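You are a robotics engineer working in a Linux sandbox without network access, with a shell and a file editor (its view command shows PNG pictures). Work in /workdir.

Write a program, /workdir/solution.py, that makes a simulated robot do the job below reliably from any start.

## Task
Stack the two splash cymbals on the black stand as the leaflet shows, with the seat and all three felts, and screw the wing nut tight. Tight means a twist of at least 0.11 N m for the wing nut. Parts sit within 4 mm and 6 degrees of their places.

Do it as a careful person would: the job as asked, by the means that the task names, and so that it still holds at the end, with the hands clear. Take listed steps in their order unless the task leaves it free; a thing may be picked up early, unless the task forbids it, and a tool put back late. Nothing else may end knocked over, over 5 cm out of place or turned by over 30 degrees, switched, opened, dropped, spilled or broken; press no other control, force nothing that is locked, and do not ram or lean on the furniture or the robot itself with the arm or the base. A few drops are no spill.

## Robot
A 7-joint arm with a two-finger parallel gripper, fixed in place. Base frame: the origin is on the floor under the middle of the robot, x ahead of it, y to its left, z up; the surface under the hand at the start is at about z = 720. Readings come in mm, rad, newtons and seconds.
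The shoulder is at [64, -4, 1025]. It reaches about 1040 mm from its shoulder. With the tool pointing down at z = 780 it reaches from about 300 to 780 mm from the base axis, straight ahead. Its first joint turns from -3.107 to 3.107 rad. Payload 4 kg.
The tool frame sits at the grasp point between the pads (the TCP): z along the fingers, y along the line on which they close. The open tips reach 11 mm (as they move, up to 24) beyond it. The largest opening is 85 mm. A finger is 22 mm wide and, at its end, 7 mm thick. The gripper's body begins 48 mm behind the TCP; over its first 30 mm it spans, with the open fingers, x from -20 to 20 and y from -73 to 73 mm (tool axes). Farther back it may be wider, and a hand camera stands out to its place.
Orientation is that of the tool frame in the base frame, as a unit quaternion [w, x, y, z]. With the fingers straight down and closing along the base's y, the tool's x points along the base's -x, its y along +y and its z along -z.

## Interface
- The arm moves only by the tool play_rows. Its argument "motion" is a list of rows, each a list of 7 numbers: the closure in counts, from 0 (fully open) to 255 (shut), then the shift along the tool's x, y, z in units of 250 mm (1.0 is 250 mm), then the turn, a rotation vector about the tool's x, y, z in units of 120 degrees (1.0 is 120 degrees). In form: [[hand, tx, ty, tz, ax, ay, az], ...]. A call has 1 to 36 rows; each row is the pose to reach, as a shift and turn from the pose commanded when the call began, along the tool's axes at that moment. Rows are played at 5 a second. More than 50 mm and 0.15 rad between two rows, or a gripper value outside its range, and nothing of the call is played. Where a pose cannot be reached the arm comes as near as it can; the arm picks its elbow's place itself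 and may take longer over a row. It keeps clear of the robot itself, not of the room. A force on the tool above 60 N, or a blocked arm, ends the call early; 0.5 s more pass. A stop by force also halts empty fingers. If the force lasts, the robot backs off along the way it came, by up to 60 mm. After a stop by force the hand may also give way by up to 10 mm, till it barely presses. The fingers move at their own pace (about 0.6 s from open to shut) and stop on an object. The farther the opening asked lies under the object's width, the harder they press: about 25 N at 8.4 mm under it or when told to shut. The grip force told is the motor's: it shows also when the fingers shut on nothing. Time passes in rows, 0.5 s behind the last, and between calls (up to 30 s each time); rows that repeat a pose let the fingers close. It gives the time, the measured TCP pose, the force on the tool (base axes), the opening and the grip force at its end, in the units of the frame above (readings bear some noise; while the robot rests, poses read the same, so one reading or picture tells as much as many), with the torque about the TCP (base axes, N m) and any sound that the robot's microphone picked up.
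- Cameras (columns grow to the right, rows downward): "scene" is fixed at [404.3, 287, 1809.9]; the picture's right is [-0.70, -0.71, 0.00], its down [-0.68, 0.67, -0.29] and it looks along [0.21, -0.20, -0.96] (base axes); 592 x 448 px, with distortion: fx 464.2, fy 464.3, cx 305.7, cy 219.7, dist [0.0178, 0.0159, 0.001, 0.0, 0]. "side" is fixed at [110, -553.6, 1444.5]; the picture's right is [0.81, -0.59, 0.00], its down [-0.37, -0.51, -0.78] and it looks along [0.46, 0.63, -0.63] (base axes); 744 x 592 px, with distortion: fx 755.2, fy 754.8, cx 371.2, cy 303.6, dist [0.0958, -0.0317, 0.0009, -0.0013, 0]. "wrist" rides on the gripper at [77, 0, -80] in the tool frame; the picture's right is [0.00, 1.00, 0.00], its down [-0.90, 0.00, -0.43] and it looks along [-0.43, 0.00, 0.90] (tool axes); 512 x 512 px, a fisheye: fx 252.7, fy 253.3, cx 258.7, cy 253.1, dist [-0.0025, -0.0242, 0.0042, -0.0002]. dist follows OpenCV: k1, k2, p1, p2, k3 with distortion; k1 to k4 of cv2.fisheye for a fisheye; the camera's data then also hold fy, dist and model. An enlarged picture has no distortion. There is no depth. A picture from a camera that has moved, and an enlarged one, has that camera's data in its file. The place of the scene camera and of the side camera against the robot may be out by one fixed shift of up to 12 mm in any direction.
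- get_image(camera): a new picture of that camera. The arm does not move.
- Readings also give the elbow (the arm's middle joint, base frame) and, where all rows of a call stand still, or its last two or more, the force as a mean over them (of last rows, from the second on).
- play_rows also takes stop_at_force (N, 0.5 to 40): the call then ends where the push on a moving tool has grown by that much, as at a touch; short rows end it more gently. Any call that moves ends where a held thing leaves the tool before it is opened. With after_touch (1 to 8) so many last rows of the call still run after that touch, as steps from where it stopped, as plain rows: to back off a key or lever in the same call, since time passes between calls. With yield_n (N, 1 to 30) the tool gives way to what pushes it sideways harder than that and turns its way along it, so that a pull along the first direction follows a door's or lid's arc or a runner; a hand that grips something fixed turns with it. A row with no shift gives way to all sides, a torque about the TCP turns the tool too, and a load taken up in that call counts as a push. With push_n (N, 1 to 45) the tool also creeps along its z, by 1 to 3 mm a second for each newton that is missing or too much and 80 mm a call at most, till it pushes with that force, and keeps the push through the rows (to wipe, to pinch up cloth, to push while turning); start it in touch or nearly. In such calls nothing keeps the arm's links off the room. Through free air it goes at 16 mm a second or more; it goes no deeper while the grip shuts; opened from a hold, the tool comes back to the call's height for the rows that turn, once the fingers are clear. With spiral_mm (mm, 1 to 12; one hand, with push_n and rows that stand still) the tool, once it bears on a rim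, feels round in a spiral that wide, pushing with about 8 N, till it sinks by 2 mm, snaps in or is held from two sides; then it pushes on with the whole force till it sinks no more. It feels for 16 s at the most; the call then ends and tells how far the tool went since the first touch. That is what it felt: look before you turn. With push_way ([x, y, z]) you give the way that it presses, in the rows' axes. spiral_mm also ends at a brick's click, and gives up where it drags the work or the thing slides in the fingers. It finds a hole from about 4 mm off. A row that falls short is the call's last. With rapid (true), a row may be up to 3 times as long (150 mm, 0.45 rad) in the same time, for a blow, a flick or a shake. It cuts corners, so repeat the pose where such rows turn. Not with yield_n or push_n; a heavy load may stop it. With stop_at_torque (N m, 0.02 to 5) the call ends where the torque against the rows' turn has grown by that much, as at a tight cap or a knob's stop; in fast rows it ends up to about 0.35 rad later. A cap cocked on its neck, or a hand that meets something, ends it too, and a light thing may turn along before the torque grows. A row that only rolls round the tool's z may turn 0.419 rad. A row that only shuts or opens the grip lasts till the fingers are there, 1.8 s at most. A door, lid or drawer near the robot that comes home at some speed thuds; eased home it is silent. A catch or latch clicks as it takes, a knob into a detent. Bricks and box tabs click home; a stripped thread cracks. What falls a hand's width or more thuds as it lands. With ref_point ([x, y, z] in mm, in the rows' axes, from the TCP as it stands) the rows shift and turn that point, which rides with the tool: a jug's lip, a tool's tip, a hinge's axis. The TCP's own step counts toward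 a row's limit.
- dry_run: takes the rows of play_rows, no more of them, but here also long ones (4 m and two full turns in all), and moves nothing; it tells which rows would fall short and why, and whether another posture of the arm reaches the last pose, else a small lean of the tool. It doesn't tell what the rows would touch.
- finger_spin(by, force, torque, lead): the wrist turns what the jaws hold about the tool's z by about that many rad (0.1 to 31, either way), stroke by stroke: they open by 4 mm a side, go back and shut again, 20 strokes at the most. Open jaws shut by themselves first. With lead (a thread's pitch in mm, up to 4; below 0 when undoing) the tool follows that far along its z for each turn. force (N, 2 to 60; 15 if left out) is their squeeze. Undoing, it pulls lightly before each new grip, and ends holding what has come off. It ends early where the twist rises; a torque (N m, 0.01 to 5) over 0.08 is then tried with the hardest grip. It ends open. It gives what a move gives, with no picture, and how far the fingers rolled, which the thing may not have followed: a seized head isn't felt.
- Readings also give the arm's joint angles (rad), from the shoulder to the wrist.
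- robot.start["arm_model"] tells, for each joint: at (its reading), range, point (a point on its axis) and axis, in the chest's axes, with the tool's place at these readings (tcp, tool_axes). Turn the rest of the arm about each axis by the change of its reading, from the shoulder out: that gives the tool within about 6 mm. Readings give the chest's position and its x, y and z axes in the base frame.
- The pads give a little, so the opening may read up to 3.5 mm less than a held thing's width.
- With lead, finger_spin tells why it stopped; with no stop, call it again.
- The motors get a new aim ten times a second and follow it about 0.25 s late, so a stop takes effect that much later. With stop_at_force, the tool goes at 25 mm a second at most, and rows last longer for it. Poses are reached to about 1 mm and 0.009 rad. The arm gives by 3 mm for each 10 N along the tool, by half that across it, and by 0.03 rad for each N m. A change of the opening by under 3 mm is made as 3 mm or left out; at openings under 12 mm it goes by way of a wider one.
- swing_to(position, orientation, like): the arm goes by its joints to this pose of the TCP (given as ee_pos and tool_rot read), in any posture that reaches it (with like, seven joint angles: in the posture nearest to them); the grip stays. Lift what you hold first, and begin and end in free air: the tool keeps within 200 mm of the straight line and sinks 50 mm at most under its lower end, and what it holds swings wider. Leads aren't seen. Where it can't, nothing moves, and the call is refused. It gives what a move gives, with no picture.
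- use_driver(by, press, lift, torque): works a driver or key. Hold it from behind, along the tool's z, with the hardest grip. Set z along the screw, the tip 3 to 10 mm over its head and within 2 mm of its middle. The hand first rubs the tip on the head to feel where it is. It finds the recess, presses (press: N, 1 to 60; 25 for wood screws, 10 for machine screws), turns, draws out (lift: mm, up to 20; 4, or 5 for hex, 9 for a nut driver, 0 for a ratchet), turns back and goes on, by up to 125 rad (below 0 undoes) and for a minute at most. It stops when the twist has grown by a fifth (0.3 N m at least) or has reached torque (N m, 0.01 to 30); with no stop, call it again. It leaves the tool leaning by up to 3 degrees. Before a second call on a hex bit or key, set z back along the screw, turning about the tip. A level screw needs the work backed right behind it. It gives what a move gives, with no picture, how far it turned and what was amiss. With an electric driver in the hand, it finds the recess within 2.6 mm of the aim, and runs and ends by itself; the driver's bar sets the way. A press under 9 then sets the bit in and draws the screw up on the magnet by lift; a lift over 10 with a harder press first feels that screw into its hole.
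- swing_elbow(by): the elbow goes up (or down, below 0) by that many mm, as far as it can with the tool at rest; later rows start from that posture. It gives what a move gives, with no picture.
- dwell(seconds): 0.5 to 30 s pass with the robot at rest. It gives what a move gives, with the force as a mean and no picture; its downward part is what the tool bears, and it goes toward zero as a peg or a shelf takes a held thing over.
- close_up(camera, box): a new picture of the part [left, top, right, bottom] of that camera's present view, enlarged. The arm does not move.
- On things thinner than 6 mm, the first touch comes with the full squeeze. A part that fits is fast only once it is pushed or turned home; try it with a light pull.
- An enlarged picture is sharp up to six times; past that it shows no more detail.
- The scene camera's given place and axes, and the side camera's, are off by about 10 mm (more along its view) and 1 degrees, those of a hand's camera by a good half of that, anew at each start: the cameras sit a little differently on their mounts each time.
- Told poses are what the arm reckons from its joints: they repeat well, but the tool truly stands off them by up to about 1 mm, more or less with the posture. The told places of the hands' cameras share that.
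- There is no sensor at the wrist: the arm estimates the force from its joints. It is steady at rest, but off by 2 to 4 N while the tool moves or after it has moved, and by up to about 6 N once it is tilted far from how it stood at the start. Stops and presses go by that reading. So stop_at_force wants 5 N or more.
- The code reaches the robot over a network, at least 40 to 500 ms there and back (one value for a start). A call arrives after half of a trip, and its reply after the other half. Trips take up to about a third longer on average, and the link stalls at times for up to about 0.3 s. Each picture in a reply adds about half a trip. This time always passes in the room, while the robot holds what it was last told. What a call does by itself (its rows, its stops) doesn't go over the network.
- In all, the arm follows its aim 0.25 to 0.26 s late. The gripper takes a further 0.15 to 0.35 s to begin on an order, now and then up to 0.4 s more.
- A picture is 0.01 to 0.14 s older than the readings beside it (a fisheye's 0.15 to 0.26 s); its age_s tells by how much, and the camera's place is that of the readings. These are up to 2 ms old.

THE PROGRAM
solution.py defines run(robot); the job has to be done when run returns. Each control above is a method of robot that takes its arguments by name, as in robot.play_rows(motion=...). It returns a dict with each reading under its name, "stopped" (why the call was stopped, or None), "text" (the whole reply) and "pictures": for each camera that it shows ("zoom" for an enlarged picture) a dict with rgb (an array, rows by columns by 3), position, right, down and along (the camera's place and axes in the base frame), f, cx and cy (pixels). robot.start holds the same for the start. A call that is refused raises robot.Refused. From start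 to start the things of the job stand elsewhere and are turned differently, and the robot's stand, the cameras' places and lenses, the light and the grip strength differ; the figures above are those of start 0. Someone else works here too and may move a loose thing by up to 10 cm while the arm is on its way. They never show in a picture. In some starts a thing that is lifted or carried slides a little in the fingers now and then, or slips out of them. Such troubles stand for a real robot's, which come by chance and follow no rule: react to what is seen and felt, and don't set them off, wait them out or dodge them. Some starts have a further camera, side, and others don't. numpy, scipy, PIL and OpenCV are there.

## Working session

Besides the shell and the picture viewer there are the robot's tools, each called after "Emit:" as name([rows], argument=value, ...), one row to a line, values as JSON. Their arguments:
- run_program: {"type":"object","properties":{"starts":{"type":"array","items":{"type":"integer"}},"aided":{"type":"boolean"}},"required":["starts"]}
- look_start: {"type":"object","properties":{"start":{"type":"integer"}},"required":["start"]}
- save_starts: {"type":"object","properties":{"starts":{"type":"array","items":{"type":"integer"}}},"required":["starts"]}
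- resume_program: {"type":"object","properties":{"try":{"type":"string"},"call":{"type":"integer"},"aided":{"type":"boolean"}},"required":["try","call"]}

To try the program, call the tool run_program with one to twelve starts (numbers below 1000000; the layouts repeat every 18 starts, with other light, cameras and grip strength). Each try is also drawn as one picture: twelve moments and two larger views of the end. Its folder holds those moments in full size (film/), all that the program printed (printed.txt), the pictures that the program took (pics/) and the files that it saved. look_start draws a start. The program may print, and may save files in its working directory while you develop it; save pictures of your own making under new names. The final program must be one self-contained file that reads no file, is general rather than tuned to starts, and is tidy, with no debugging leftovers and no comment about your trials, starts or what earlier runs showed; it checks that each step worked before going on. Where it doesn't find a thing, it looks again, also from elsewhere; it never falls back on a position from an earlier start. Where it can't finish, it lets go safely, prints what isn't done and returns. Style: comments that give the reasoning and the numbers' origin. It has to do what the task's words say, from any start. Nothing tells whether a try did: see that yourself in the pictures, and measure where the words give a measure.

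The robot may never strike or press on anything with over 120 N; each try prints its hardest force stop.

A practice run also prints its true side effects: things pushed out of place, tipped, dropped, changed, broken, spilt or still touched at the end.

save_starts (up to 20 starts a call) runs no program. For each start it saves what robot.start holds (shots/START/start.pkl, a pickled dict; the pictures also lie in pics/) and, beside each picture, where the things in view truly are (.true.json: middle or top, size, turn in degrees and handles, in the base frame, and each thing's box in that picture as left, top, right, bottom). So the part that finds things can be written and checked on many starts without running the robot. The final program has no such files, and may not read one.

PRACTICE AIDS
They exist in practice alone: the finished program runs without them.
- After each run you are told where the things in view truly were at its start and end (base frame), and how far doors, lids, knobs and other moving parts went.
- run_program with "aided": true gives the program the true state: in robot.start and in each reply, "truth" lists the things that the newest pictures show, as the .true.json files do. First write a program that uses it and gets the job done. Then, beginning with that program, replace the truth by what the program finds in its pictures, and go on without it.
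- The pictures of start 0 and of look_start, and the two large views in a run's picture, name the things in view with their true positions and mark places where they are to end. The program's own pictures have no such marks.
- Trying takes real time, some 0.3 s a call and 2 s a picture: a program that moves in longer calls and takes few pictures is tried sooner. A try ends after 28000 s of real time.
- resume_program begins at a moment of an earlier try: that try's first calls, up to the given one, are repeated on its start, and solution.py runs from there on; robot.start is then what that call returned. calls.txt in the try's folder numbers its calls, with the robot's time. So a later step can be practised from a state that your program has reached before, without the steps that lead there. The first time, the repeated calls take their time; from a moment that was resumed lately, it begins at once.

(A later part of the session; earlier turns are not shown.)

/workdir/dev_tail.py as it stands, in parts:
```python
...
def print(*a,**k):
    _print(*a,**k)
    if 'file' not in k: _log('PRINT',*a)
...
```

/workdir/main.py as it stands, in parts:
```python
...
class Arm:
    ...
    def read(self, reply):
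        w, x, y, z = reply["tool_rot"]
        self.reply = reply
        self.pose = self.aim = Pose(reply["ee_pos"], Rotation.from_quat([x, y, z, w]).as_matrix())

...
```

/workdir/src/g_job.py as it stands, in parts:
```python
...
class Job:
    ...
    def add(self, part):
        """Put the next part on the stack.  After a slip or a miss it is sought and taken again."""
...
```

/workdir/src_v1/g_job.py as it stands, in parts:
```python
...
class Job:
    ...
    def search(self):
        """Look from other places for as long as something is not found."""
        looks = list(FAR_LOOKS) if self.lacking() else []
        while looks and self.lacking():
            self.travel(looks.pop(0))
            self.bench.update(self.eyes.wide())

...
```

Emit:
run_program(starts=[44,40,46,71,83,49], aided=true)

```text
start 44: the program ran to its end; ended at 483 s after 227 calls; force stops 0; side effects: none; picture: runs/029_start44/film.png
truly, at the start (base frame, mm): cymbal stand middle [633.0, 9.0, 795.0], turned -93.0 degrees; cymbal seat middle [468.0, -88.0, 743.0], turned 169.0 degrees; cymbal felt middle [604.0, 246.0, 726.0], turned 46.0 degrees; large splash cymbal middle [498.0, 246.0, 780.0], turned -72.0 degrees; cymbal felt middle [782.0, -108.0, 726.0], turned -118.0 degrees; small splash cymbal middle [570.0, -287.0, 781.0], turned -92.0 degrees; cymbal felt middle [675.0, -133.0, 726.0], turned 83.0 degrees; wing nut middle [333.0, -193.0, 732.0], turned 66.0 degrees; cymbal rest middle [498.0, 246.0, 760.0], turned -72.0 degrees; pin cap middle [461.0, 735.0, 726.0], turned -90.0 degrees
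truly, at the end (base frame, mm): cymbal stand middle [633.0, 9.0, 795.0], turned -93.0 degrees; cymbal seat middle [633.0, 9.0, 828.0], turned -76.0 degrees; cymbal felt middle [604.0, 246.0, 726.0], turned 46.0 degrees; large splash cymbal middle [631.0, 9.0, 816.0], turned -86.0 degrees; cymbal felt middle [782.0, -108.0, 726.0], turned -118.0 degrees; small splash cymbal middle [570.0, -287.0, 781.0], turned -92.0 degrees; cymbal felt middle [633.0, 9.0, 819.0], turned 95.0 degrees; wing nut middle [333.0, -193.0, 732.0], turned 66.0 degrees; cymbal rest middle [498.0, 246.0, 760.0], turned -72.0 degrees
With the seat: LAID on purpose.  Looking again.
With the seat: the seat has moved.  Looking again.
With the seat: LAID on purpose.  Looking again.
With the seat: LAID on purpose.  Looking again.
With the seat: the seat has moved.  Looking again.
With the seat: LAID on purpose.  Looking again.
With the large cymbal: BACK on purpose.  Looking again.

start 40: the program ran to its end; ended at 397 s after 216 calls; force stops 0; side effects: none; picture: runs/029_start40/film.png
truly, at the start (base frame, mm): cymbal stand middle [681.0, -7.0, 795.0], turned -95.0 degrees; cymbal seat middle [761.0, 128.0, 743.0], turned 107.0 degrees; cymbal felt middle [848.0, -40.0, 726.0], turned 19.0 degrees; large splash cymbal middle [717.0, 258.0, 780.0], turned -116.0 degrees; cymbal felt middle [545.0, 9.0, 726.0], turned -102.0 degrees; small splash cymbal middle [587.0, -208.0, 781.0], turned -96.0 degrees; cymbal felt middle [573.0, 208.0, 726.0], turned -6.0 degrees; wing nut middle [689.0, 141.0, 732.0], turned 153.0 degrees; cymbal rest middle [587.0, -208.0, 760.0], turned -96.0 degrees
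truly, at the end (base frame, mm): cymbal stand middle [681.0, -7.0, 795.0], turned -95.0 degrees; cymbal seat middle [681.0, -7.0, 828.0], turned -11.0 degrees; cymbal felt middle [681.0, -8.0, 819.0], turned 43.0 degrees; large splash cymbal middle [681.0, -8.0, 816.0], turned -114.0 degrees; cymbal felt middle [545.0, 9.0, 726.0], turned -102.0 degrees; small splash cymbal middle [587.0, -208.0, 781.0], turned -96.0 degrees; cymbal felt middle [573.0, 208.0, 726.0], turned -6.0 degrees; wing nut middle [689.0, 141.0, 732.0], turned 153.0 degrees; cymbal rest middle [587.0, -208.0, 760.0], turned -96.0 degrees
With the seat: LAID on purpose.  Looking again.
With the seat: LAID on purpose.  Looking again.
With the seat: LAID on purpose.  Looking again.
With the seat: the seat is no longer where it was.  Looking again.
With the seat: LAID on purpose.  Looking again.
With the large cymbal: BACK on purpose.  Looking again.

start 46: the program ran to its end; ended at 422 s after 203 calls; force stops 0; side effects: none; picture: runs/029_start46/film.png
truly, at the start (base frame, mm): cymbal stand middle [689.0, -7.0, 795.0], turned 108.0 degrees; cymbal seat middle [718.0, 137.0, 743.0], turned -99.0 degrees; cymbal felt middle [464.0, -188.0, 726.0], turned 125.0 degrees; large splash cymbal middle [582.0, 310.0, 780.0], turned -97.0 degrees; cymbal felt middle [458.0, -53.0, 726.0], turned 167.0 degrees; small splash cymbal middle [751.0, -214.0, 781.0], turned -65.0 degrees; cymbal felt middle [632.0, -147.0, 726.0], turned -70.0 degrees; wing nut middle [511.0, 112.0, 732.0], turned -124.0 degrees; cymbal rest middle [751.0, -214.0, 760.0], turned -65.0 degrees
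truly, at the end (base frame, mm): cymbal stand middle [689.0, -7.0, 795.0], turned 108.0 degrees; cymbal seat middle [431.0, -231.0, 743.0], turned 62.0 degrees; cymbal felt middle [464.0, -188.0, 726.0], turned 125.0 degrees; large splash cymbal middle [582.0, 310.0, 780.0], turned -97.0 degrees; cymbal felt middle [458.0, -53.0, 726.0], turned 167.0 degrees; small splash cymbal middle [751.0, -214.0, 781.0], turned -65.0 degrees; cymbal felt middle [632.0, -147.0, 726.0], turned -70.0 degrees; wing nut middle [511.0, 112.0, 732.0], turned -124.0 degrees; cymbal rest middle [751.0, -214.0, 760.0], turned -65.0 degrees
With the seat: the seat has moved.  Looking again.
With the seat: the seat has moved.  Looking again.
With the seat: the seat has moved.  Looking again.
With the seat: the seat is no longer where it was.  Looking again.
With the seat: the seat has moved.  Looking again.
With the seat: the seat has moved.  Looking again.
With the seat: the seat has moved.  Looking again.
With the seat: the seat has moved.  Looking again.
With the seat: the seat has moved.  Looking again.
With the seat: the seat has moved.  Looking again.
With the seat: the seat has moved.  Looking again.
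With the seat: the seat is no longer where it was.  Looking again.
With the seat: the seat has moved.  Looking again.
With the seat: the seat is no longer where it was.  Looking again.
With the seat: LAID on purpose.  Looking again.
Traceback (most recent call last):
  File "solution.py", line 1787, in run
    try: _run(_Rob(robot))
         ~~~~^^^^^^^^^^^^^
  File "solution.py", line 1829, in _run
    for part in ORDER[:3]: job.add(part)
                           ~~~~~~~^^^^^^
  File "solution.py", line 1679, in add
    raise Trouble(f"the {part.name} could not be put on")
<run_path>.Trouble: the seat could not be put on

start 71: the program ran to its end; ended at 371 s after 363 calls; force stops 0; side effects: none; picture: runs/029_start71/film.png
truly, at the start (base frame, mm): cymbal stand middle [555.0, 65.0, 795.0], turned -102.0 degrees; cymbal seat middle [407.0, 298.0, 743.0], turned 34.0 degrees; cymbal felt middle [728.0, 108.0, 726.0], turned 174.0 degrees; large splash cymbal middle [530.0, 331.0, 780.0], turned -95.0 degrees; cymbal felt middle [430.0, 5.0, 726.0], turned -108.0 degrees; small splash cymbal middle [587.0, -249.0, 781.0], turned -91.0 degrees; cymbal felt middle [430.0, 172.0, 726.0], turned -30.0 degrees; wing nut middle [586.0, -164.0, 732.0], turned 14.0 degrees; cymbal rest middle [587.0, -249.0, 760.0], turned -91.0 degrees
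truly, at the end (base frame, mm): cymbal stand middle [555.0, 65.0, 795.0], turned -102.0 degrees; cymbal seat middle [407.0, 298.0, 743.0], turned 34.0 degrees; cymbal felt middle [728.0, 108.0, 726.0], turned 174.0 degrees; large splash cymbal middle [530.0, 331.0, 780.0], turned -95.0 degrees; cymbal felt middle [430.0, 5.0, 726.0], turned -108.0 degrees; small splash cymbal middle [587.0, -249.0, 781.0], turned -91.0 degrees; cymbal felt middle [430.0, 172.0, 726.0], turned -30.0 degrees; wing nut middle [586.0, -164.0, 732.0], turned 14.0 degrees; cymbal rest middle [587.0, -249.0, 760.0], turned -91.0 degrees
With the seat: no free way for the hand.  Looking again.
With the seat: no free way for the hand.  Looking again.
With the seat: no free way for the hand.  Looking again.
With the seat: no free way for the hand.  Looking again.
With the seat: no free way for the hand.  Looking again.
With the seat: no free way for the hand.  Looking again.
With the seat: no free way for the hand.  Looking again.
With the seat: no free way for the hand.  Looking again.
With the seat: no free way for the hand.  Looking again.
With the seat: no free way for the hand.  Looking again.
With the seat: no free way for the hand.  Looking again.
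With the seat: no free way for the hand.  Looking again.
With the seat: no free way for the hand.  Looking again.
With the seat: no free way for the hand.  Looking again.
With the seat: no free way for the hand.  Looking again.
Traceback (most recent call last):
  File "solution.py", line 1787, in run
    try: _run(_Rob(robot))
         ~~~~^^^^^^^^^^^^^
  File "solution.py", line 1829, in _run
    for part in ORDER[:3]: job.add(part)
                           ~~~~~~~^^^^^^
  File "solution.py", line 1679, in add
    raise Trouble(f"the {part.name} could not be put on")
<run_path>.Trouble: the seat could not be put on

start 83: the program ran to its end; ended at 477 s after 284 calls; force stops 0; side effects: none; picture: runs/029_start83/film.png
truly, at the start (base frame, mm): cymbal stand middle [651.0, -36.0, 795.0], turned -97.0 degrees; cymbal seat middle [480.0, -145.0, 743.0], turned -117.0 degrees; cymbal felt middle [487.0, 35.0, 726.0], turned -144.0 degrees; large splash cymbal middle [620.0, 219.0, 780.0], turned -109.0 degrees; cymbal felt middle [835.0, -122.0, 726.0], turned 157.0 degrees; small splash cymbal middle [638.0, -361.0, 781.0], turned -101.0 degrees; cymbal felt middle [788.0, 81.0, 726.0], turned -139.0 degrees; wing nut middle [670.0, -194.0, 732.0], turned 111.0 degrees; cymbal rest middle [638.0, -361.0, 760.0], turned -101.0 degrees; cymbal rest middle [620.0, 219.0, 760.0], turned -109.0 degrees
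truly, at the end (base frame, mm): cymbal stand middle [651.0, -36.0, 795.0], turned -97.0 degrees; cymbal seat middle [651.0, -36.0, 828.0], turned 83.0 degrees; cymbal felt middle [651.0, -36.0, 819.0], turned -126.0 degrees; large splash cymbal middle [651.0, -36.0, 816.0], turned -112.0 degrees; cymbal felt middle [835.0, -122.0, 726.0], turned 157.0 degrees; small splash cymbal middle [638.0, -361.0, 781.0], turned -101.0 degrees; cymbal felt middle [788.0, 81.0, 726.0], turned -139.0 degrees; wing nut middle [670.0, -194.0, 732.0], turned 111.0 degrees; cymbal rest middle [620.0, 218.0, 760.0], turned -109.0 degrees
With the seat: LAID on purpose.  Looking again.
With the seat: the held thing left the tool; the commanded pose is now the measured one.  Looking again.
With the seat: the held thing left the tool; the commanded pose is now the measured one.  Looking again.
With the seat: the held thing left the tool; the commanded pose is now the measured one.  Looking again.
With the seat: LAID on purpose.  Looking again.
With the seat: stopped in row 5: the held thing left the tool; the commanded pose is now the measured one.  Looking again.
With the seat: LAID on purpose.  Looking again.
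With the seat: LAID on purpose.  Looking again.
With the seat: the seat is no longer where it was.  Looking again.
With the large cymbal: BACK on purpose.  Looking again.

start 49: the program ran to its end; ended at 196 s after 184 calls; force stops 0; side effects: none; picture: runs/029_start49/film.png
truly, at the start (base frame, mm): cymbal stand middle [729.0, 95.0, 795.0], turned -87.0 degrees; cymbal seat middle [720.0, 280.0, 743.0], turned 117.0 degrees; cymbal felt middle [659.0, -264.0, 726.0], turned 65.0 degrees; large splash cymbal middle [588.0, 357.0, 780.0], turned -71.0 degrees; cymbal felt middle [473.0, -99.0, 726.0], turned 109.0 degrees; small splash cymbal middle [538.0, -250.0, 781.0], turned -109.0 degrees; cymbal felt middle [511.0, 43.0, 726.0], turned 149.0 degrees; wing nut middle [610.0, 88.0, 732.0], turned -63.0 degrees; cymbal rest middle [588.0, 357.0, 760.0], turned -71.0 degrees
truly, at the end (base frame, mm): cymbal stand middle [776.0, 124.0, 796.0], turned -88.0 degrees; cymbal seat middle [768.0, -181.0, 743.0], turned -154.0 degrees; cymbal felt middle [659.0, -264.0, 726.0], turned 65.0 degrees; large splash cymbal middle [588.0, 357.0, 780.0], turned -71.0 degrees; cymbal felt middle [473.0, -99.0, 726.0], turned 109.0 degrees; small splash cymbal middle [538.0, -250.0, 781.0], turned -109.0 degrees; cymbal felt middle [511.0, 43.0, 726.0], turned 149.0 degrees; wing nut middle [610.0, 88.0, 732.0], turned -63.0 degrees; cymbal rest middle [538.0, -250.0, 760.0], turned -109.0 degrees
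With the seat: LAID on purpose.  Looking again.
With the seat: the seat is no longer where it was.  Looking again.
With the seat: no free way for the hand.  Looking again.
With the seat: no free way for the hand.  Looking again.
With the seat: no free way for the hand.  Looking again.
With the seat: no free way for the hand.  Looking again.
With the seat: no free way for the hand.  Looking again.
With the seat: no free way for the hand.  Looking again.
With the seat: no free way for the hand.  Looking again.
With the seat: no free way for the hand.  Looking again.
With the seat: no free way for the hand.  Looking again.
With the seat: no free way for the hand.  Looking again.
With the seat: no free way for the hand.  Looking again.
With the seat: no free way for the hand.  Looking again.
With the seat: no free way for the hand.  Looking again.
Traceback (most recent call last):
  File "solution.py", line 1787, in run
    try: _run(_Rob(robot))
         ~~~~^^^^^^^^^^^^^
  File "solution.py", line 1829, in _run
    for part in ORDER[:3]: job.add(part)
                           ~~~~~~~^^^^^^
  File "solution.py", line 1679, in add
    raise Trouble(f"the {part.name} could not be put on")
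<run_path>.Trouble: the seat could not be put on
```

```bash
cd /workdir; echo ==46; sed -n '/GRIP seat/,$p' runs/029_start46/log.txt | grep -E "GRIP|FALLEN|FIND.*sight|PRINT|TRUE cymbal seat" | sed -E 's/ +/ /g' | cut -c1-170 | head -24; echo ==71; sed -n '/GRIP seat/,$p' runs/029_start71/log.txt | grep -vE "close_up|FIND" | sed -E 's/ +/ /g' | cut -c1-190 | head -10
```

```text
==46
 36.3 GRIP seat [719.3 140.1 720. ] (52, 33, array([ 0. , 1. , 0. , 1.9, -2.5, 0.7, -0.2]))
 45.9 FIND f012 identify<sight<pick seat [734.5 147.3 720. ] d [15.2 7.3 0. ] tilt 0.0 sup 0.67
 45.9 PRINT With the seat: the seat has moved. Looking again.
 56.6 GRIP seat [734.5 147.3 720. ] (52, 25, array([ 0. , 1. , 0. , 1.8, -2.5, 0.6, -0.2]))
 67.5 FIND f015 identify<sight<pick seat [730.8 145.5 720. ] d [-3.7 -1.9 0. ] tilt 0.0 sup 0.66
 71.0 FIND f016 identify<sight<pick seat [720.2 138.3 720. ] d [-10.6 -7.1 0. ] tilt 0.0 sup 0.63
 71.0 FALLEN f017 identify<sight<pick [728.4 152. 737.4] dir 120 tilt 102 sup 0.45
 71.0 PRINT With the seat: the seat has moved. Looking again.
 82.5 GRIP seat [720.2 138.3 720. ] (52, 32, array([ 0. , 1. , 0. , 1.9, -2.5, 0.7, -0.2]))
 93.1 FIND f020 identify<sight<pick seat [733. 146.9 720. ] d [12.8 8.5 0. ] tilt 0.0 sup 0.66
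 93.1 FALLEN f021 identify<sight<pick [700.9 128. 737.4] dir 38 tilt 114 sup 0.43
 93.1 PRINT With the seat: the seat has moved. Looking again.
 104.4 GRIP seat [733. 146.9 720. ] (52, 28, array([ 0. , 1. , 0. , 1.8, -2.5, 0.6, -0.2]))
 115.3 FIND f024 identify<sight<pick seat [731.6 145.4 720. ] d [-1.5 -1.5 0. ] tilt 0.0 sup 0.66
 115.3 FALLEN f025 identify<sight<pick [734.1 133.9 737.4] dir -41 tilt 97 sup 0.47
 119.3 FIND f026 identify<sight<pick seat [722.7 140.6 720. ] d [-8.9 -4.8 0. ] tilt 0.0 sup 0.49
 119.3 FALLEN f027 identify<sight<pick [724.9 152.1 737.4] dir 105 tilt 104 sup 0.45
 119.3 PRINT With the seat: the seat is no longer where it was. Looking again.
 130.9 FALLEN f030 identify<find_grey_parts<update [711. 134.3 737.4] dir 28 tilt 130 sup 0.69
 130.9 GRIP seat [718. 137.1 720. ] (52, 32, array([ 0. , 1. , 0. , 1.9, -2.5, 0.7, -0.2]))
 142.7 FIND f032 identify<sight<pick seat [729.7 145. 720. ] d [11.7 7.9 0. ] tilt 0.0 sup 0.66
 142.7 FALLEN f033 identify<sight<pick [704.7 134.7 737.4] dir 49 tilt 114 sup 0.37
 142.7 PRINT With the seat: the seat has moved. Looking again.
 153.8 GRIP seat [729.7 145. 720. ] (52, 30, array([ 0. , 1. , 0. , 1.8, -2.5, 0.7, -0.2]))
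==71
 34.3 GRIP seat [405.3 296. 720. ] (52, 14, array([ 1.3, 1. , 0. , 2.3, 1.9, 0.9, -0.1]))
 34.3 REFUSED swing_to it found no way there; nothing moved
 38.9 #24 swing<<genexpr><travel 0 p [299.2, 161.7, 953.5] F [1.5, -0.5, -1.1] Tz -0.04 w 85.2 0.1 q3/7 -0.082 0.229 
 38.9 REFUSED swing_to it found no way there; nothing moved
 40.4 #26 swing<<genexpr><travel 0 p [299.8, 161.7, 1023.0] F [-0.4, -0.7, -1.2] Tz 0.08 w 85.2 0.1 q3/7 -0.089 0.358 
 40.4 REFUSED swing_to it found no way there; nothing moved
 42.2 #28 swing<<genexpr><travel 0 p [229.5, 161.9, 952.8] F [1.2, 0.3, -0.1] Tz -0.06 w 85.2 0.0 q3/7 -0.005 0.045 
 42.2 REFUSED swing_to it found no way there; nothing moved
 43.8 #30 swing<<genexpr><travel 0 p [229.7, 161.8, 1023.2] F [-1.4, 1.4, -0.2] Tz -0.05 w 85.2 0.1 q3/7 -0.017 0.159 
 43.8 REFUSED swing_to it found no way there; nothing moved
```

```bash
cd /workdir && echo ==49; sed -n '/LAID/,$p' runs/029_start49/log.txt | grep -vE "close_up|look_at_stand|get_image" | sed -E 's/ +/ /g' | cut -c1-200 | head -48
```

```text
==49
 61.3 PRINT With the seat: LAID on purpose. Looking again.
 64.9 #37 swing<<genexpr><travel 0 p [399.5, 0.1, 1059.8] F [2.0, -0.6, 0.9] Tz -0.06 w 49.7 0.1 q3/7 0.007 -0.012 
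 66.7 #38 grip<overlook<add 3 p [399.7, 0.1, 1060.1] F [1.8, -0.6, 1.0] Tz -0.03 w 85.3 0.0 q3/7 0.007 -0.012 
 66.7 FIND f024 identify<find_grey_parts<update seat [ 769.8 -183.7 720. ] d [-18.2 8.3 0. ] tilt 0.0 sup 0.86
 66.7 BENCH [780.5 124.5 720. ] [('wing', [611.0, 88.0], 116.0), ('large', [589.0, 358.0], 0.0), ('small', [540.0, -252.0], 0.0), ('felt', [511.0, 43.0], 0.0), ('felt', [473.0, -100.0], 0.0), ('felt',
 66.7 BENCH [780.5 124.5 720. ] [('wing', [611.0, 88.0], 116.0), ('seat', [770.0, -184.0], 0.0), ('large', [589.0, 358.0], 0.0), ('small', [540.0, -252.0], 0.0), ('felt', [512.0, 43.0], 0.0), ('felt',
 66.7 GRIP seat [ 769.8 -183.7 720. ] (52, 41, array([-0.1, 1. , 0. , 1.7, 2.5, 0.5, 0.3]))
 75.8 #46 swing<<genexpr><travel 0 p [566.0, -65.8, 935.4] F [-0.2, -1.3, 1.4] Tz 0.2 w 85.3 0.1 q3/7 -0.023 0.494 
 78.0 #47 move<pick<_tk 7 p [720.5, -155.2, 798.2] F [1.2, -0.6, 1.4] Tz 0.06 w 29.6 0.0 q3/7 -0.042 0.333 
 78.0 FIND f026 identify<sight<pick seat [ 773.5 -182.9 720. ] d [3.6 0.7 0. ] tilt 0.0 sup 0.82
 79.1 #49 move<pick<_tk 2 p [740.0, -163.2, 783.1] F [-2.1, -0.8, 2.0] Tz 0.26 w 29.6 0.0 q3/7 -0.033 0.349 
 81.1 #50 feel<pick<_tk 7 {'stop_at_force': 8} p [761.6, -176.4, 763.6] F [0.2, 1.3, 1.1] Tz -0.29 w 29.6 0.1 q3/7 -0.026 0.361 
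 81.1 FIND f027 identify<sight<pick seat [ 773. -182.8 720. ] d [-0.4 0.1 0. ] tilt 0.0 sup 0.42
 81.1 FALLEN f028 identify<sight<pick [ 750.2 -165. 737.4] dir 58 tilt 98 sup 0.52
 81.1 PRINT With the seat: the seat is no longer where it was. Looking again.
 83.7 #52 move<rise<withdraw 6 p [762.0, -174.8, 936.6] F [0.3, 0.0, 0.6] Tz -0.13 w 29.6 0.0 q3/7 0.469 0.682 
 90.2 #53 swing<<genexpr><travel 0 p [399.9, 0.0, 1059.9] F [1.5, 0.0, 1.6] Tz 0.0 w 29.6 0.0 q3/7 0.007 -0.003 
 92.2 #54 grip<overlook<add 3 p [399.9, 0.2, 1059.9] F [1.5, 0.0, 1.5] Tz -0.01 w 85.3 0.0 q3/7 0.007 -0.003 
 92.2 FIND f030 identify<find_grey_parts<update seat [ 769.8 -183.4 720. ] d [-18.2 8.6 0. ] tilt 0.0 sup 0.85
 92.2 FIND f031 identify<find_grey_parts<update seat [ 769.9 -183.5 720. ] d [ 21.9 -13.5 0. ] tilt 0.0 sup 0.87
 92.2 FIND f032 identify<find_grey_parts<update seat [842.8 298.3 720. ] d [-23.2 -27.7 0. ] tilt 0.0 sup 0.25
 92.2 FALLEN f033 identify<find_grey_parts<update [899.2 310.8 737.4] dir -65 tilt 103 sup 0.39
 92.2 FIND f034 identify<find_grey_parts<update seat [486.4 388.1 720. ] d [ 24.4 -15.9 0. ] tilt 0.0 sup 0.17
 92.2 FALLEN f035 identify<find_grey_parts<update [466.3 387.3 737.4] dir -26 tilt 109 sup 0.31
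 92.2 FIND f036 identify<find_grey_parts<update seat [473.8 391.5 720. ] d [29.8 29.5 0. ] tilt 0.0 sup 0.14
 92.2 FALLEN f037 identify<find_grey_parts<update [465.5 386.8 737.4] dir -26 tilt 109 sup 0.27
 92.2 FIND f038 identify<find_grey_parts<update seat [842.9 286.9 720. ] d [-23.1 14.9 0. ] tilt 0.0 sup 0.25
 92.2 FALLEN f039 identify<find_grey_parts<update [890.4 250.5 737.4] dir 135 tilt 109 sup 0.50
 92.2 FIND f040 identify<find_grey_parts<update seat [ 434.5 -231. 720. ] d [14.5 25. 0. ] tilt 0.0 sup 0.13
 92.2 FALLEN f041 identify<find_grey_parts<update [ 447.9 -246.4 737.4] dir -98 tilt 127 sup 0.25
 92.2 FIND f042 identify<find_grey_parts<update seat [889.4 212.3 720. ] d [23.4 12.3 0. ] tilt 0.0 sup 0.48
 92.2 FALLEN f043 identify<find_grey_parts<update [884. 177.1 737.4] dir 111 tilt 92 sup 0.46
 92.2 BENCH [780.5 124.5 720. ] [('wing', [611.0, 88.0], 116.0), ('large', [589.0, 358.0], 0.0), ('small', [540.0, -252.0], 0.0), ('felt', [511.0, 43.0], 0.0), ('felt', [473.0, -100.0], 0.0), ('felt',
 92.2 PRINT With the seat: no free way for the hand. Looking again.
 92.2 FIND f045 identify<find_grey_parts<update seat [ 769.8 -183.5 720. ] d [-18.2 8.5 0. ] tilt 0.0 sup 0.85
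 92.2 FIND f046 identify<find_grey_parts<update seat [ 769.9 -183.5 720. ] d [ 21.9 -13.5 0. ] tilt 0.0 sup 0.87
 92.2 FIND f047 identify<find_grey_parts<update seat [843. 298.5 720. ] d [-25. 28.5 0. ] tilt 0.0 sup 0.26
 92.2 FALLEN f048 identify<find_grey_parts<update [894.3 253.1 737.4] dir 133 tilt 108 sup 0.45
 92.2 FIND f049 identify<find_grey_parts<update seat [486.1 387. 720. ] d [ 18.1 -25. 0. ] tilt 0.0 sup 0.18
 92.2 FALLEN f050 identify<find_grey_parts<update [466. 387.3 737.4] dir -23 tilt 106 sup 0.34
 92.2 FIND f051 identify<find_grey_parts<update seat [842.9 298.7 720. ] d [-25.1 -31.3 0. ] tilt 0.0 sup 0.25
 92.2 FALLEN f052 identify<find_grey_parts<update [897.9 310.5 737.4] dir -65 tilt 103 sup 0.39
 92.2 FIND f053 identify<find_grey_parts<update seat [474.5 393.7 720. ] d [28.5 27.7 0. ] tilt 0.0 sup 0.13
 92.2 FALLEN f054 identify<find_grey_parts<update [466.2 387.2 737.4] dir -26 tilt 109 sup 0.28
 92.2 FIND f055 identify<find_grey_parts<update seat [897.3 216. 720. ] d [29.3 8. 0. ] tilt 0.0 sup 0.45
 92.2 FALLEN f056 identify<find_grey_parts<update [896.9 186.7 737.4] dir -102 tilt 124 sup 0.39
 92.2 FIND f057 identify<find_grey_parts<update seat [ 447.8 -252.1 720. ] d [27.8 1.9 0. ] tilt 0.0 sup 0.13
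 92.2 FALLEN f058 identify<find_grey_parts<update [ 448.1 -246.5 737.4] dir -97 tilt 126 sup 0.27
```

```bash
cd /workdir && sed -n '/LAID/,/BACK/p' runs/029_start83/log.txt | grep -E "GRIP seat|PRINT|TRUE cymbal seat|grip<pick|move<pick.*STOP|put_down|FALLEN.*sight" | sed -E 's/ +/ /g; s/F \[[^]]*\] Tz [-0-9.]* //; s/q3\/7.*STOP/STOP/; s/q3\/7.*//' | cut -c1-140 | head -70
```

```text
 62.3 PRINT With the seat: LAID on purpose. Looking again.
 69.6 GRIP seat [ 533.2 -215.3 720. ] (52, 58, array([0. , 1. , 0. , 2.2, 2.1, 0.9, 0. ]))
 82.0 FALLEN f027 identify<sight<pick [ 520.7 -201.6 737.4] dir -146 tilt 94 sup 0.59
 84.6 #51 grip<pick<_tk 3 p [527.8, -202.0, 763.0] w 12.3 37.1 
 84.6 TRUE cymbal seat [535.0, -214.0, 743.0] tilt 0 yaw 128.0 [720.0, 766.0]
 86.2 TRUE cymbal seat [506.0, -164.0, 789.0] tilt 0 yaw 128.0 [766.0, 812.0]
 87.8 TRUE cymbal seat [507.0, -165.0, 916.0] tilt 0 yaw 128.0 [893.0, 939.0]
 90.2 TRUE cymbal seat [471.0, -146.0, 743.0] tilt 0 yaw 157.0 [720.0, 767.0]
 90.2 PRINT With the seat: the held thing left the tool; the commanded pose is now the measured one. Looking again.
 98.7 GRIP seat [ 471.6 -145.7 720. ] (52, 42, array([ 0.3, 1. , 0. , 2.2, 1.6, 0.9, -0. ]))
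 110.4 FALLEN f034 identify<sight<pick [ 469.8 -121.1 737.4] dir 15 tilt 95 sup 0.54
 113.2 #70 grip<pick<_tk 3 p [468.3, -131.4, 763.1] w 12.3 36.9 
 113.2 TRUE cymbal seat [474.0, -145.0, 743.0] tilt 0 yaw 157.0 [720.0, 766.0]
 114.8 TRUE cymbal seat [454.0, -91.0, 788.0] tilt 0 yaw 157.0 [765.0, 811.0]
 116.4 TRUE cymbal seat [455.0, -91.0, 917.0] tilt 0 yaw 157.0 [894.0, 940.0]
 118.9 TRUE cymbal seat [547.0, -151.0, 743.0] tilt 0 yaw 156.0 [720.0, 766.0]
 118.9 PRINT With the seat: the held thing left the tool; the commanded pose is now the measured one. Looking again.
 120.1 TRUE cymbal seat [548.0, -152.0, 743.0] tilt 0 yaw 156.0 [720.0, 766.0]
 126.2 GRIP seat [ 547.7 -150.9 720. ] (52, 68, array([-0.8, 1. , 0. , 2.2, -2. , 0.9, 0. ]))
 141.0 #90 grip<pick<_tk 3 p [535.0, -154.3, 763.6] w 12.3 36.8 
 141.0 TRUE cymbal seat [547.0, -150.0, 743.0] tilt 0 yaw 156.0 [720.0, 766.0]
 142.6 TRUE cymbal seat [492.0, -170.0, 789.0] tilt 0 yaw 156.0 [766.0, 812.0]
 144.2 TRUE cymbal seat [492.0, -170.0, 915.0] tilt 0 yaw 156.0 [892.0, 938.0]
 148.8 TRUE cymbal seat [444.0, -106.0, 743.0] tilt 0 yaw -93.0 [720.0, 766.0]
 148.8 PRINT With the seat: the held thing left the tool; the commanded pose is now the measured one. Looking again.
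 158.6 GRIP seat [ 443.8 -105.9 720. ] (52, 99, array([-1. , 1. , 0. , 2.2, -1.5, 0.9, 0.1]))
 168.4 FALLEN f046 identify<sight<pick [ 431.1 -117.5 737.4] dir 31 tilt 113 sup 0.43
 172.2 FALLEN f048 identify<sight<pick [485.6 -79. 737.4] dir -47 tilt 98 sup 0.55
 174.6 #109 grip<pick<_tk 3 p [433.8, -113.1, 763.3] w 12.3 37.4 
 174.6 TRUE cymbal seat [443.0, -105.0, 743.0] tilt 0 yaw -93.0 [720.0, 766.0]
 176.2 TRUE cymbal seat [398.0, -143.0, 788.0] tilt 0 yaw -93.0 [765.0, 811.0]
 177.8 TRUE cymbal seat [398.0, -143.0, 916.0] tilt 0 yaw -93.0 [893.0, 939.0]
 183.0 TRUE cymbal seat [528.0, -186.0, 920.0] tilt 78 yaw 8.0 [887.0, 952.0]
 184.7 TRUE cymbal seat [529.0, -185.0, 762.0] tilt 78 yaw 8.0 [729.0, 794.0]
 186.4 TRUE cymbal seat [536.0, -234.0, 743.0] tilt 0 yaw -34.0 [720.0, 766.0]
 188.1 PRINT With the seat: LAID on purpose. Looking again.
 194.9 GRIP seat [ 537.3 -233.3 720. ] (52, 65, array([-0. , 1. , 0. , 2.2, 2.1, 0.9, 0. ]))
 207.4 FALLEN f055 identify<sight<pick [ 522.5 -215.6 737.4] dir -148 tilt 94 sup 0.56
 210.3 #129 grip<pick<_tk 3 p [530.4, -219.9, 764.1] w 11.6 37.4 
 210.3 TRUE cymbal seat [538.0, -233.0, 743.0] tilt 0 yaw -35.0 [720.0, 766.0]
 211.9 TRUE cymbal seat [508.0, -182.0, 788.0] tilt 0 yaw -35.0 [765.0, 811.0]
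 213.5 TRUE cymbal seat [480.0, -160.0, 746.0] tilt 8 yaw -41.0 [720.0, 772.0]
 213.5 PRINT With the seat: stopped in row 5: the held thing left the tool; the commanded pose is now the measured one. Looking again.
 214.7 TRUE cymbal seat [481.0, -159.0, 743.0] tilt 0 yaw -40.0 [720.0, 766.0]
 221.8 GRIP seat [ 480.8 -158.9 720. ] (52, 38, array([ 0.2, 1. , 0. , 2.2, 1.7, 0.9, -0. ]))
 233.7 FALLEN f062 identify<sight<pick [ 476.6 -128.6 737.4] dir 15 tilt 93 sup 0.54
 236.3 #146 grip<pick<_tk 3 p [477.5, -144.2, 763.4] w 12.0 37.1 
 236.3 TRUE cymbal seat [483.0, -158.0, 743.0] tilt 0 yaw -41.0 [720.0, 766.0]
 237.9 TRUE cymbal seat [463.0, -104.0, 788.0] tilt 0 yaw -41.0 [765.0, 811.0]
 239.6 TRUE cymbal seat [463.0, -104.0, 917.0] tilt 0 yaw -41.0 [893.0, 940.0]
 245.2 TRUE cymbal seat [423.0, -87.0, 917.0] tilt 63 yaw -122.0 [884.0, 950.0]
 250.3 TRUE cymbal seat [382.0, -35.0, 918.0] tilt 77 yaw 146.0 [887.0, 949.0]
 251.9 TRUE cymbal seat [382.0, -35.0, 761.0] tilt 77 yaw 145.0 [730.0, 792.0]
 254.1 TRUE cymbal seat [372.0, -78.0, 743.0] tilt 0 yaw 93.0 [720.0, 766.0]
 256.0 PRINT With the seat: LAID on purpose. Looking again.
 265.2 GRIP seat [372. -78.8 720. ] (52, 99, array([-1. , 1. , 0. , 2.2, -1. , 0.9, -0. ]))
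 277.9 FALLEN f069 identify<sight<pick [379.3 -77.4 737.4] dir -28 tilt 97 sup 0.50
 280.8 #168 grip<pick<_tk 3 p [364.3, -88.3, 764.1] w 12.0 36.9 
 280.8 TRUE cymbal seat [371.0, -77.0, 743.0] tilt 0 yaw 93.0 [720.0, 766.0]
 282.4 TRUE cymbal seat [342.0, -128.0, 787.0] tilt 1 yaw 92.0 [764.0, 811.0]
 284.0 TRUE cymbal seat [341.0, -128.0, 915.0] tilt 1 yaw 92.0 [892.0, 938.0]
 291.2 TRUE cymbal seat [446.0, -98.0, 919.0] tilt 78 yaw 116.0 [887.0, 950.0]
 292.8 TRUE cymbal seat [446.0, -99.0, 764.0] tilt 78 yaw 116.0 [732.0, 795.0]
 294.6 TRUE cymbal seat [411.0, -130.0, 743.0] tilt 0 yaw 74.0 [720.0, 766.0]
 296.2 PRINT With the seat: LAID on purpose. Looking again.
 305.9 GRIP seat [ 411.2 -130.6 720. ] (0, 97, array([-0.4, 0.6, 0. , 2.1, -0. , 0.4, 0. ]))
 311.8 TRUE cymbal seat [414.0, -70.0, 743.0] tilt 0 yaw 75.0 [720.0, 766.0]
 311.8 FALLEN f074 identify<sight<pick [ 428.6 -116.9 737.4] dir 177 tilt 126 sup 0.11
 311.8 PRINT With the seat: the seat is no longer where it was. Looking again.
 318.6 GRIP seat [414.2 -70.7 720. ] (0, 62, array([-0.2, 0.6, 0. , 2.1, 0. , 0.4, 0. ]))
```

```bash
cd /workdir && for s in 44 40; do echo == $s; sed -n '/LAID/,/BACK/p' runs/029_start$s/log.txt | grep -E "GRIP seat|PRINT|TRUE cymbal seat|FALLEN.*sight" | awk '/BACK/{exit} /TRUE/{l=$0;next} {if(l)print l; l=""; print}' | sed -E 's/ +/ /g; s/array.*//; s/ yaw.*//; s/identify<sight<pick//; s/cymbal seat//; s/With the seat://; s/Looking again.//' | cut -c1-100 | tr '\n' '|'; echo; done; grep -c REFUSED runs/029_start49/log.txt
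```

```text
== 44
 83.4 PRINT  LAID on purpose. | 89.4 GRIP seat [ 582.2 -139.1 720. ] (52, 36, | 100.6 FALLEN f027  [ 585.3 -149.7 737.4] dir -140 tilt 95 sup 0.41| 105.5 FALLEN f029  [ 599.1 -171.6 737.4] dir -141 tilt 92 sup 0.48| 105.5 PRINT  the seat has moved. | 116.8 GRIP seat [ 585.2 -139.5 720. ] (52, 36, | 132.1 FALLEN f034  [ 562.3 -115.7 737.4] dir -142 tilt 101 sup 0.40| 149.9 TRUE  [419.0, 119.0, 743.0] tilt 0| 151.8 PRINT  LAID on purpose. | 161.6 GRIP seat [416.7 118.5 720. ] (52, 34, | 176.2 FALLEN f040  [441.3 162.3 737.4] dir -14 tilt 91 sup 0.60| 192.4 TRUE  [729.0, 255.0, 743.0] tilt 0| 194.4 PRINT  LAID on purpose. | 201.1 GRIP seat [726.6 254.8 720. ] (52, 24, | 214.2 FALLEN f046  [716.2 244.2 737.4] dir 48 tilt 106 sup 0.37| 214.2 PRINT  the seat has moved. | 225.1 GRIP seat [735.4 265.1 720. ] (52, 26, | 241.2 FALLEN f051  [728.2 272.7 737.4] dir 140 tilt 90 sup 0.49| 265.5 TRUE  [418.0, -102.0, 743.0] tilt 0| 267.4 PRINT  LAID on purpose. | 276.2 GRIP seat [ 416. -102.5 720. ] (0, 49, |
== 40
 65.4 PRINT  LAID on purpose. | 70.9 GRIP seat [445.1 128. 720. ] (52, 99, | 82.5 FALLEN f017  [455.4 133.2 737.4] dir 49 tilt 91 sup 0.52| 98.2 TRUE  [438.0, 95.0, 743.0] tilt 0| 99.8 PRINT  LAID on purpose. | 109.2 GRIP seat [436.4 95.2 720. ] (52, 99, | 139.5 TRUE  [468.0, -99.0, 743.0] tilt 0| 141.1 PRINT  LAID on purpose. | 150.2 GRIP seat [467.6 -99. 720. ] (52, 43, | 158.6 TRUE  [524.0, -74.0, 743.0] tilt 0| 158.6 FALLEN f027  [475.1 -90.4 737.4] dir -47 tilt 98 sup 0.30| 158.6 PRINT  the seat is no longer where it was. | 166.5 GRIP seat [523.7 -73.3 720. ] (52, 30, | 192.1 TRUE  [420.0, 130.0, 743.0] tilt 0| 193.7 PRINT  LAID on purpose. | 203.2 GRIP seat [418.8 130.6 720. ] (0, 91, |
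0
```

View /workdir/runs/029_start49/map.png

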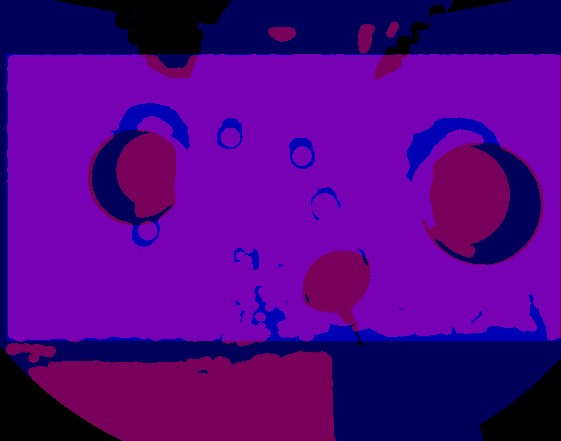

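```bash
cd /workdir && grep -n "TRUE cymbal stand" runs/029_start49/log.txt | cut -c1-90; grep -B3 -m1 "776.0, 124" runs/029_start49/log.txt | cut -c1-150; python3 - <<'E'
import glob,re,numpy as np
n=0
for f in sorted(glob.glob('runs/0[12]*/log.txt')):
    L=open(f).read()
    S=re.findall(r'^ *([\d.]+) +TRUE cymbal stand \[([-\d.]+), ([-\d.]+),',L,re.M)
    if not S: continue
    n+=1
    P=np.array(S,float); d=np.hypot(*(P[:,1:]-P[0,1:]).T)
    if d.max()>15:
        k=np.argmax(d>15); print(f.split('/')[1],'t',P[k,0],P[0,1:],'->',P[-1,1:],'d %.0f'%d[-1],'R from shoulder %.0f'%np.hypot(P[-1,1]-60,P[-1,2]))
print(n)
R=set()
for f in sorted(glob.glob('runs/02[47]*/log.txt')):
    m=re.search(r'TRUE cymbal stand \[([-\d.]+), ([-\d.]+),',open(f).read()); R.add(round(np.hypot(float(m[1])-60,float(m[2]))))
print(sorted(R))
E
```

```text
2:   7.5       TRUE cymbal stand [729.0, 95.0, 795.0] tilt 0 yaw -87.0 [720.0, 871.0]
56:  41.8       TRUE cymbal stand [776.0, 124.0, 796.0] tilt 0 yaw -88.0 [720.0, 871.0]
  39.8 #24 swing<<genexpr><travel 0  p [604.0, 76.7, 936.2] F [0.7, -0.5, -0.1] Tz -0.01 w 85.3 0.2 q3/7 0.012 -0.866 
  39.8       TRUE leaflet [963.0, 318.0, 853.0] tilt 0 yaw -88.0 [720.0, 985.0]
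  41.8 #25 move<pick<_tk 7  p [692.0, 230.6, 797.2] F [-0.4, 0.7, -0.1] Tz -0.12 w 29.9 0.1 q3/7 -0.12 -0.71 
  41.8       TRUE cymbal stand [776.0, 124.0, 796.0] tilt 0 yaw -88.0 [720.0, 871.0]
019_start56 t 16.6 [599. -30.] -> [670. -50.] d 74 R from shoulder 612
021_start52 t 25.6 [615.  38.] -> [529.   4.] d 92 R from shoulder 469
026_start71 t 25.7 [555.  65.] -> [587. 144.] d 85 R from shoulder 546
026_start87 t 17.4 [595. -60.] -> [647.   5.] d 83 R from shoulder 587
029_start49 t 41.8 [729.  95.] -> [776. 124.] d 55 R from shoulder 727
120
[487, 499, 538, 540, 556, 573, 587, 592, 619, 621, 626, 629, 635, 652, 654, 661, 676]
```

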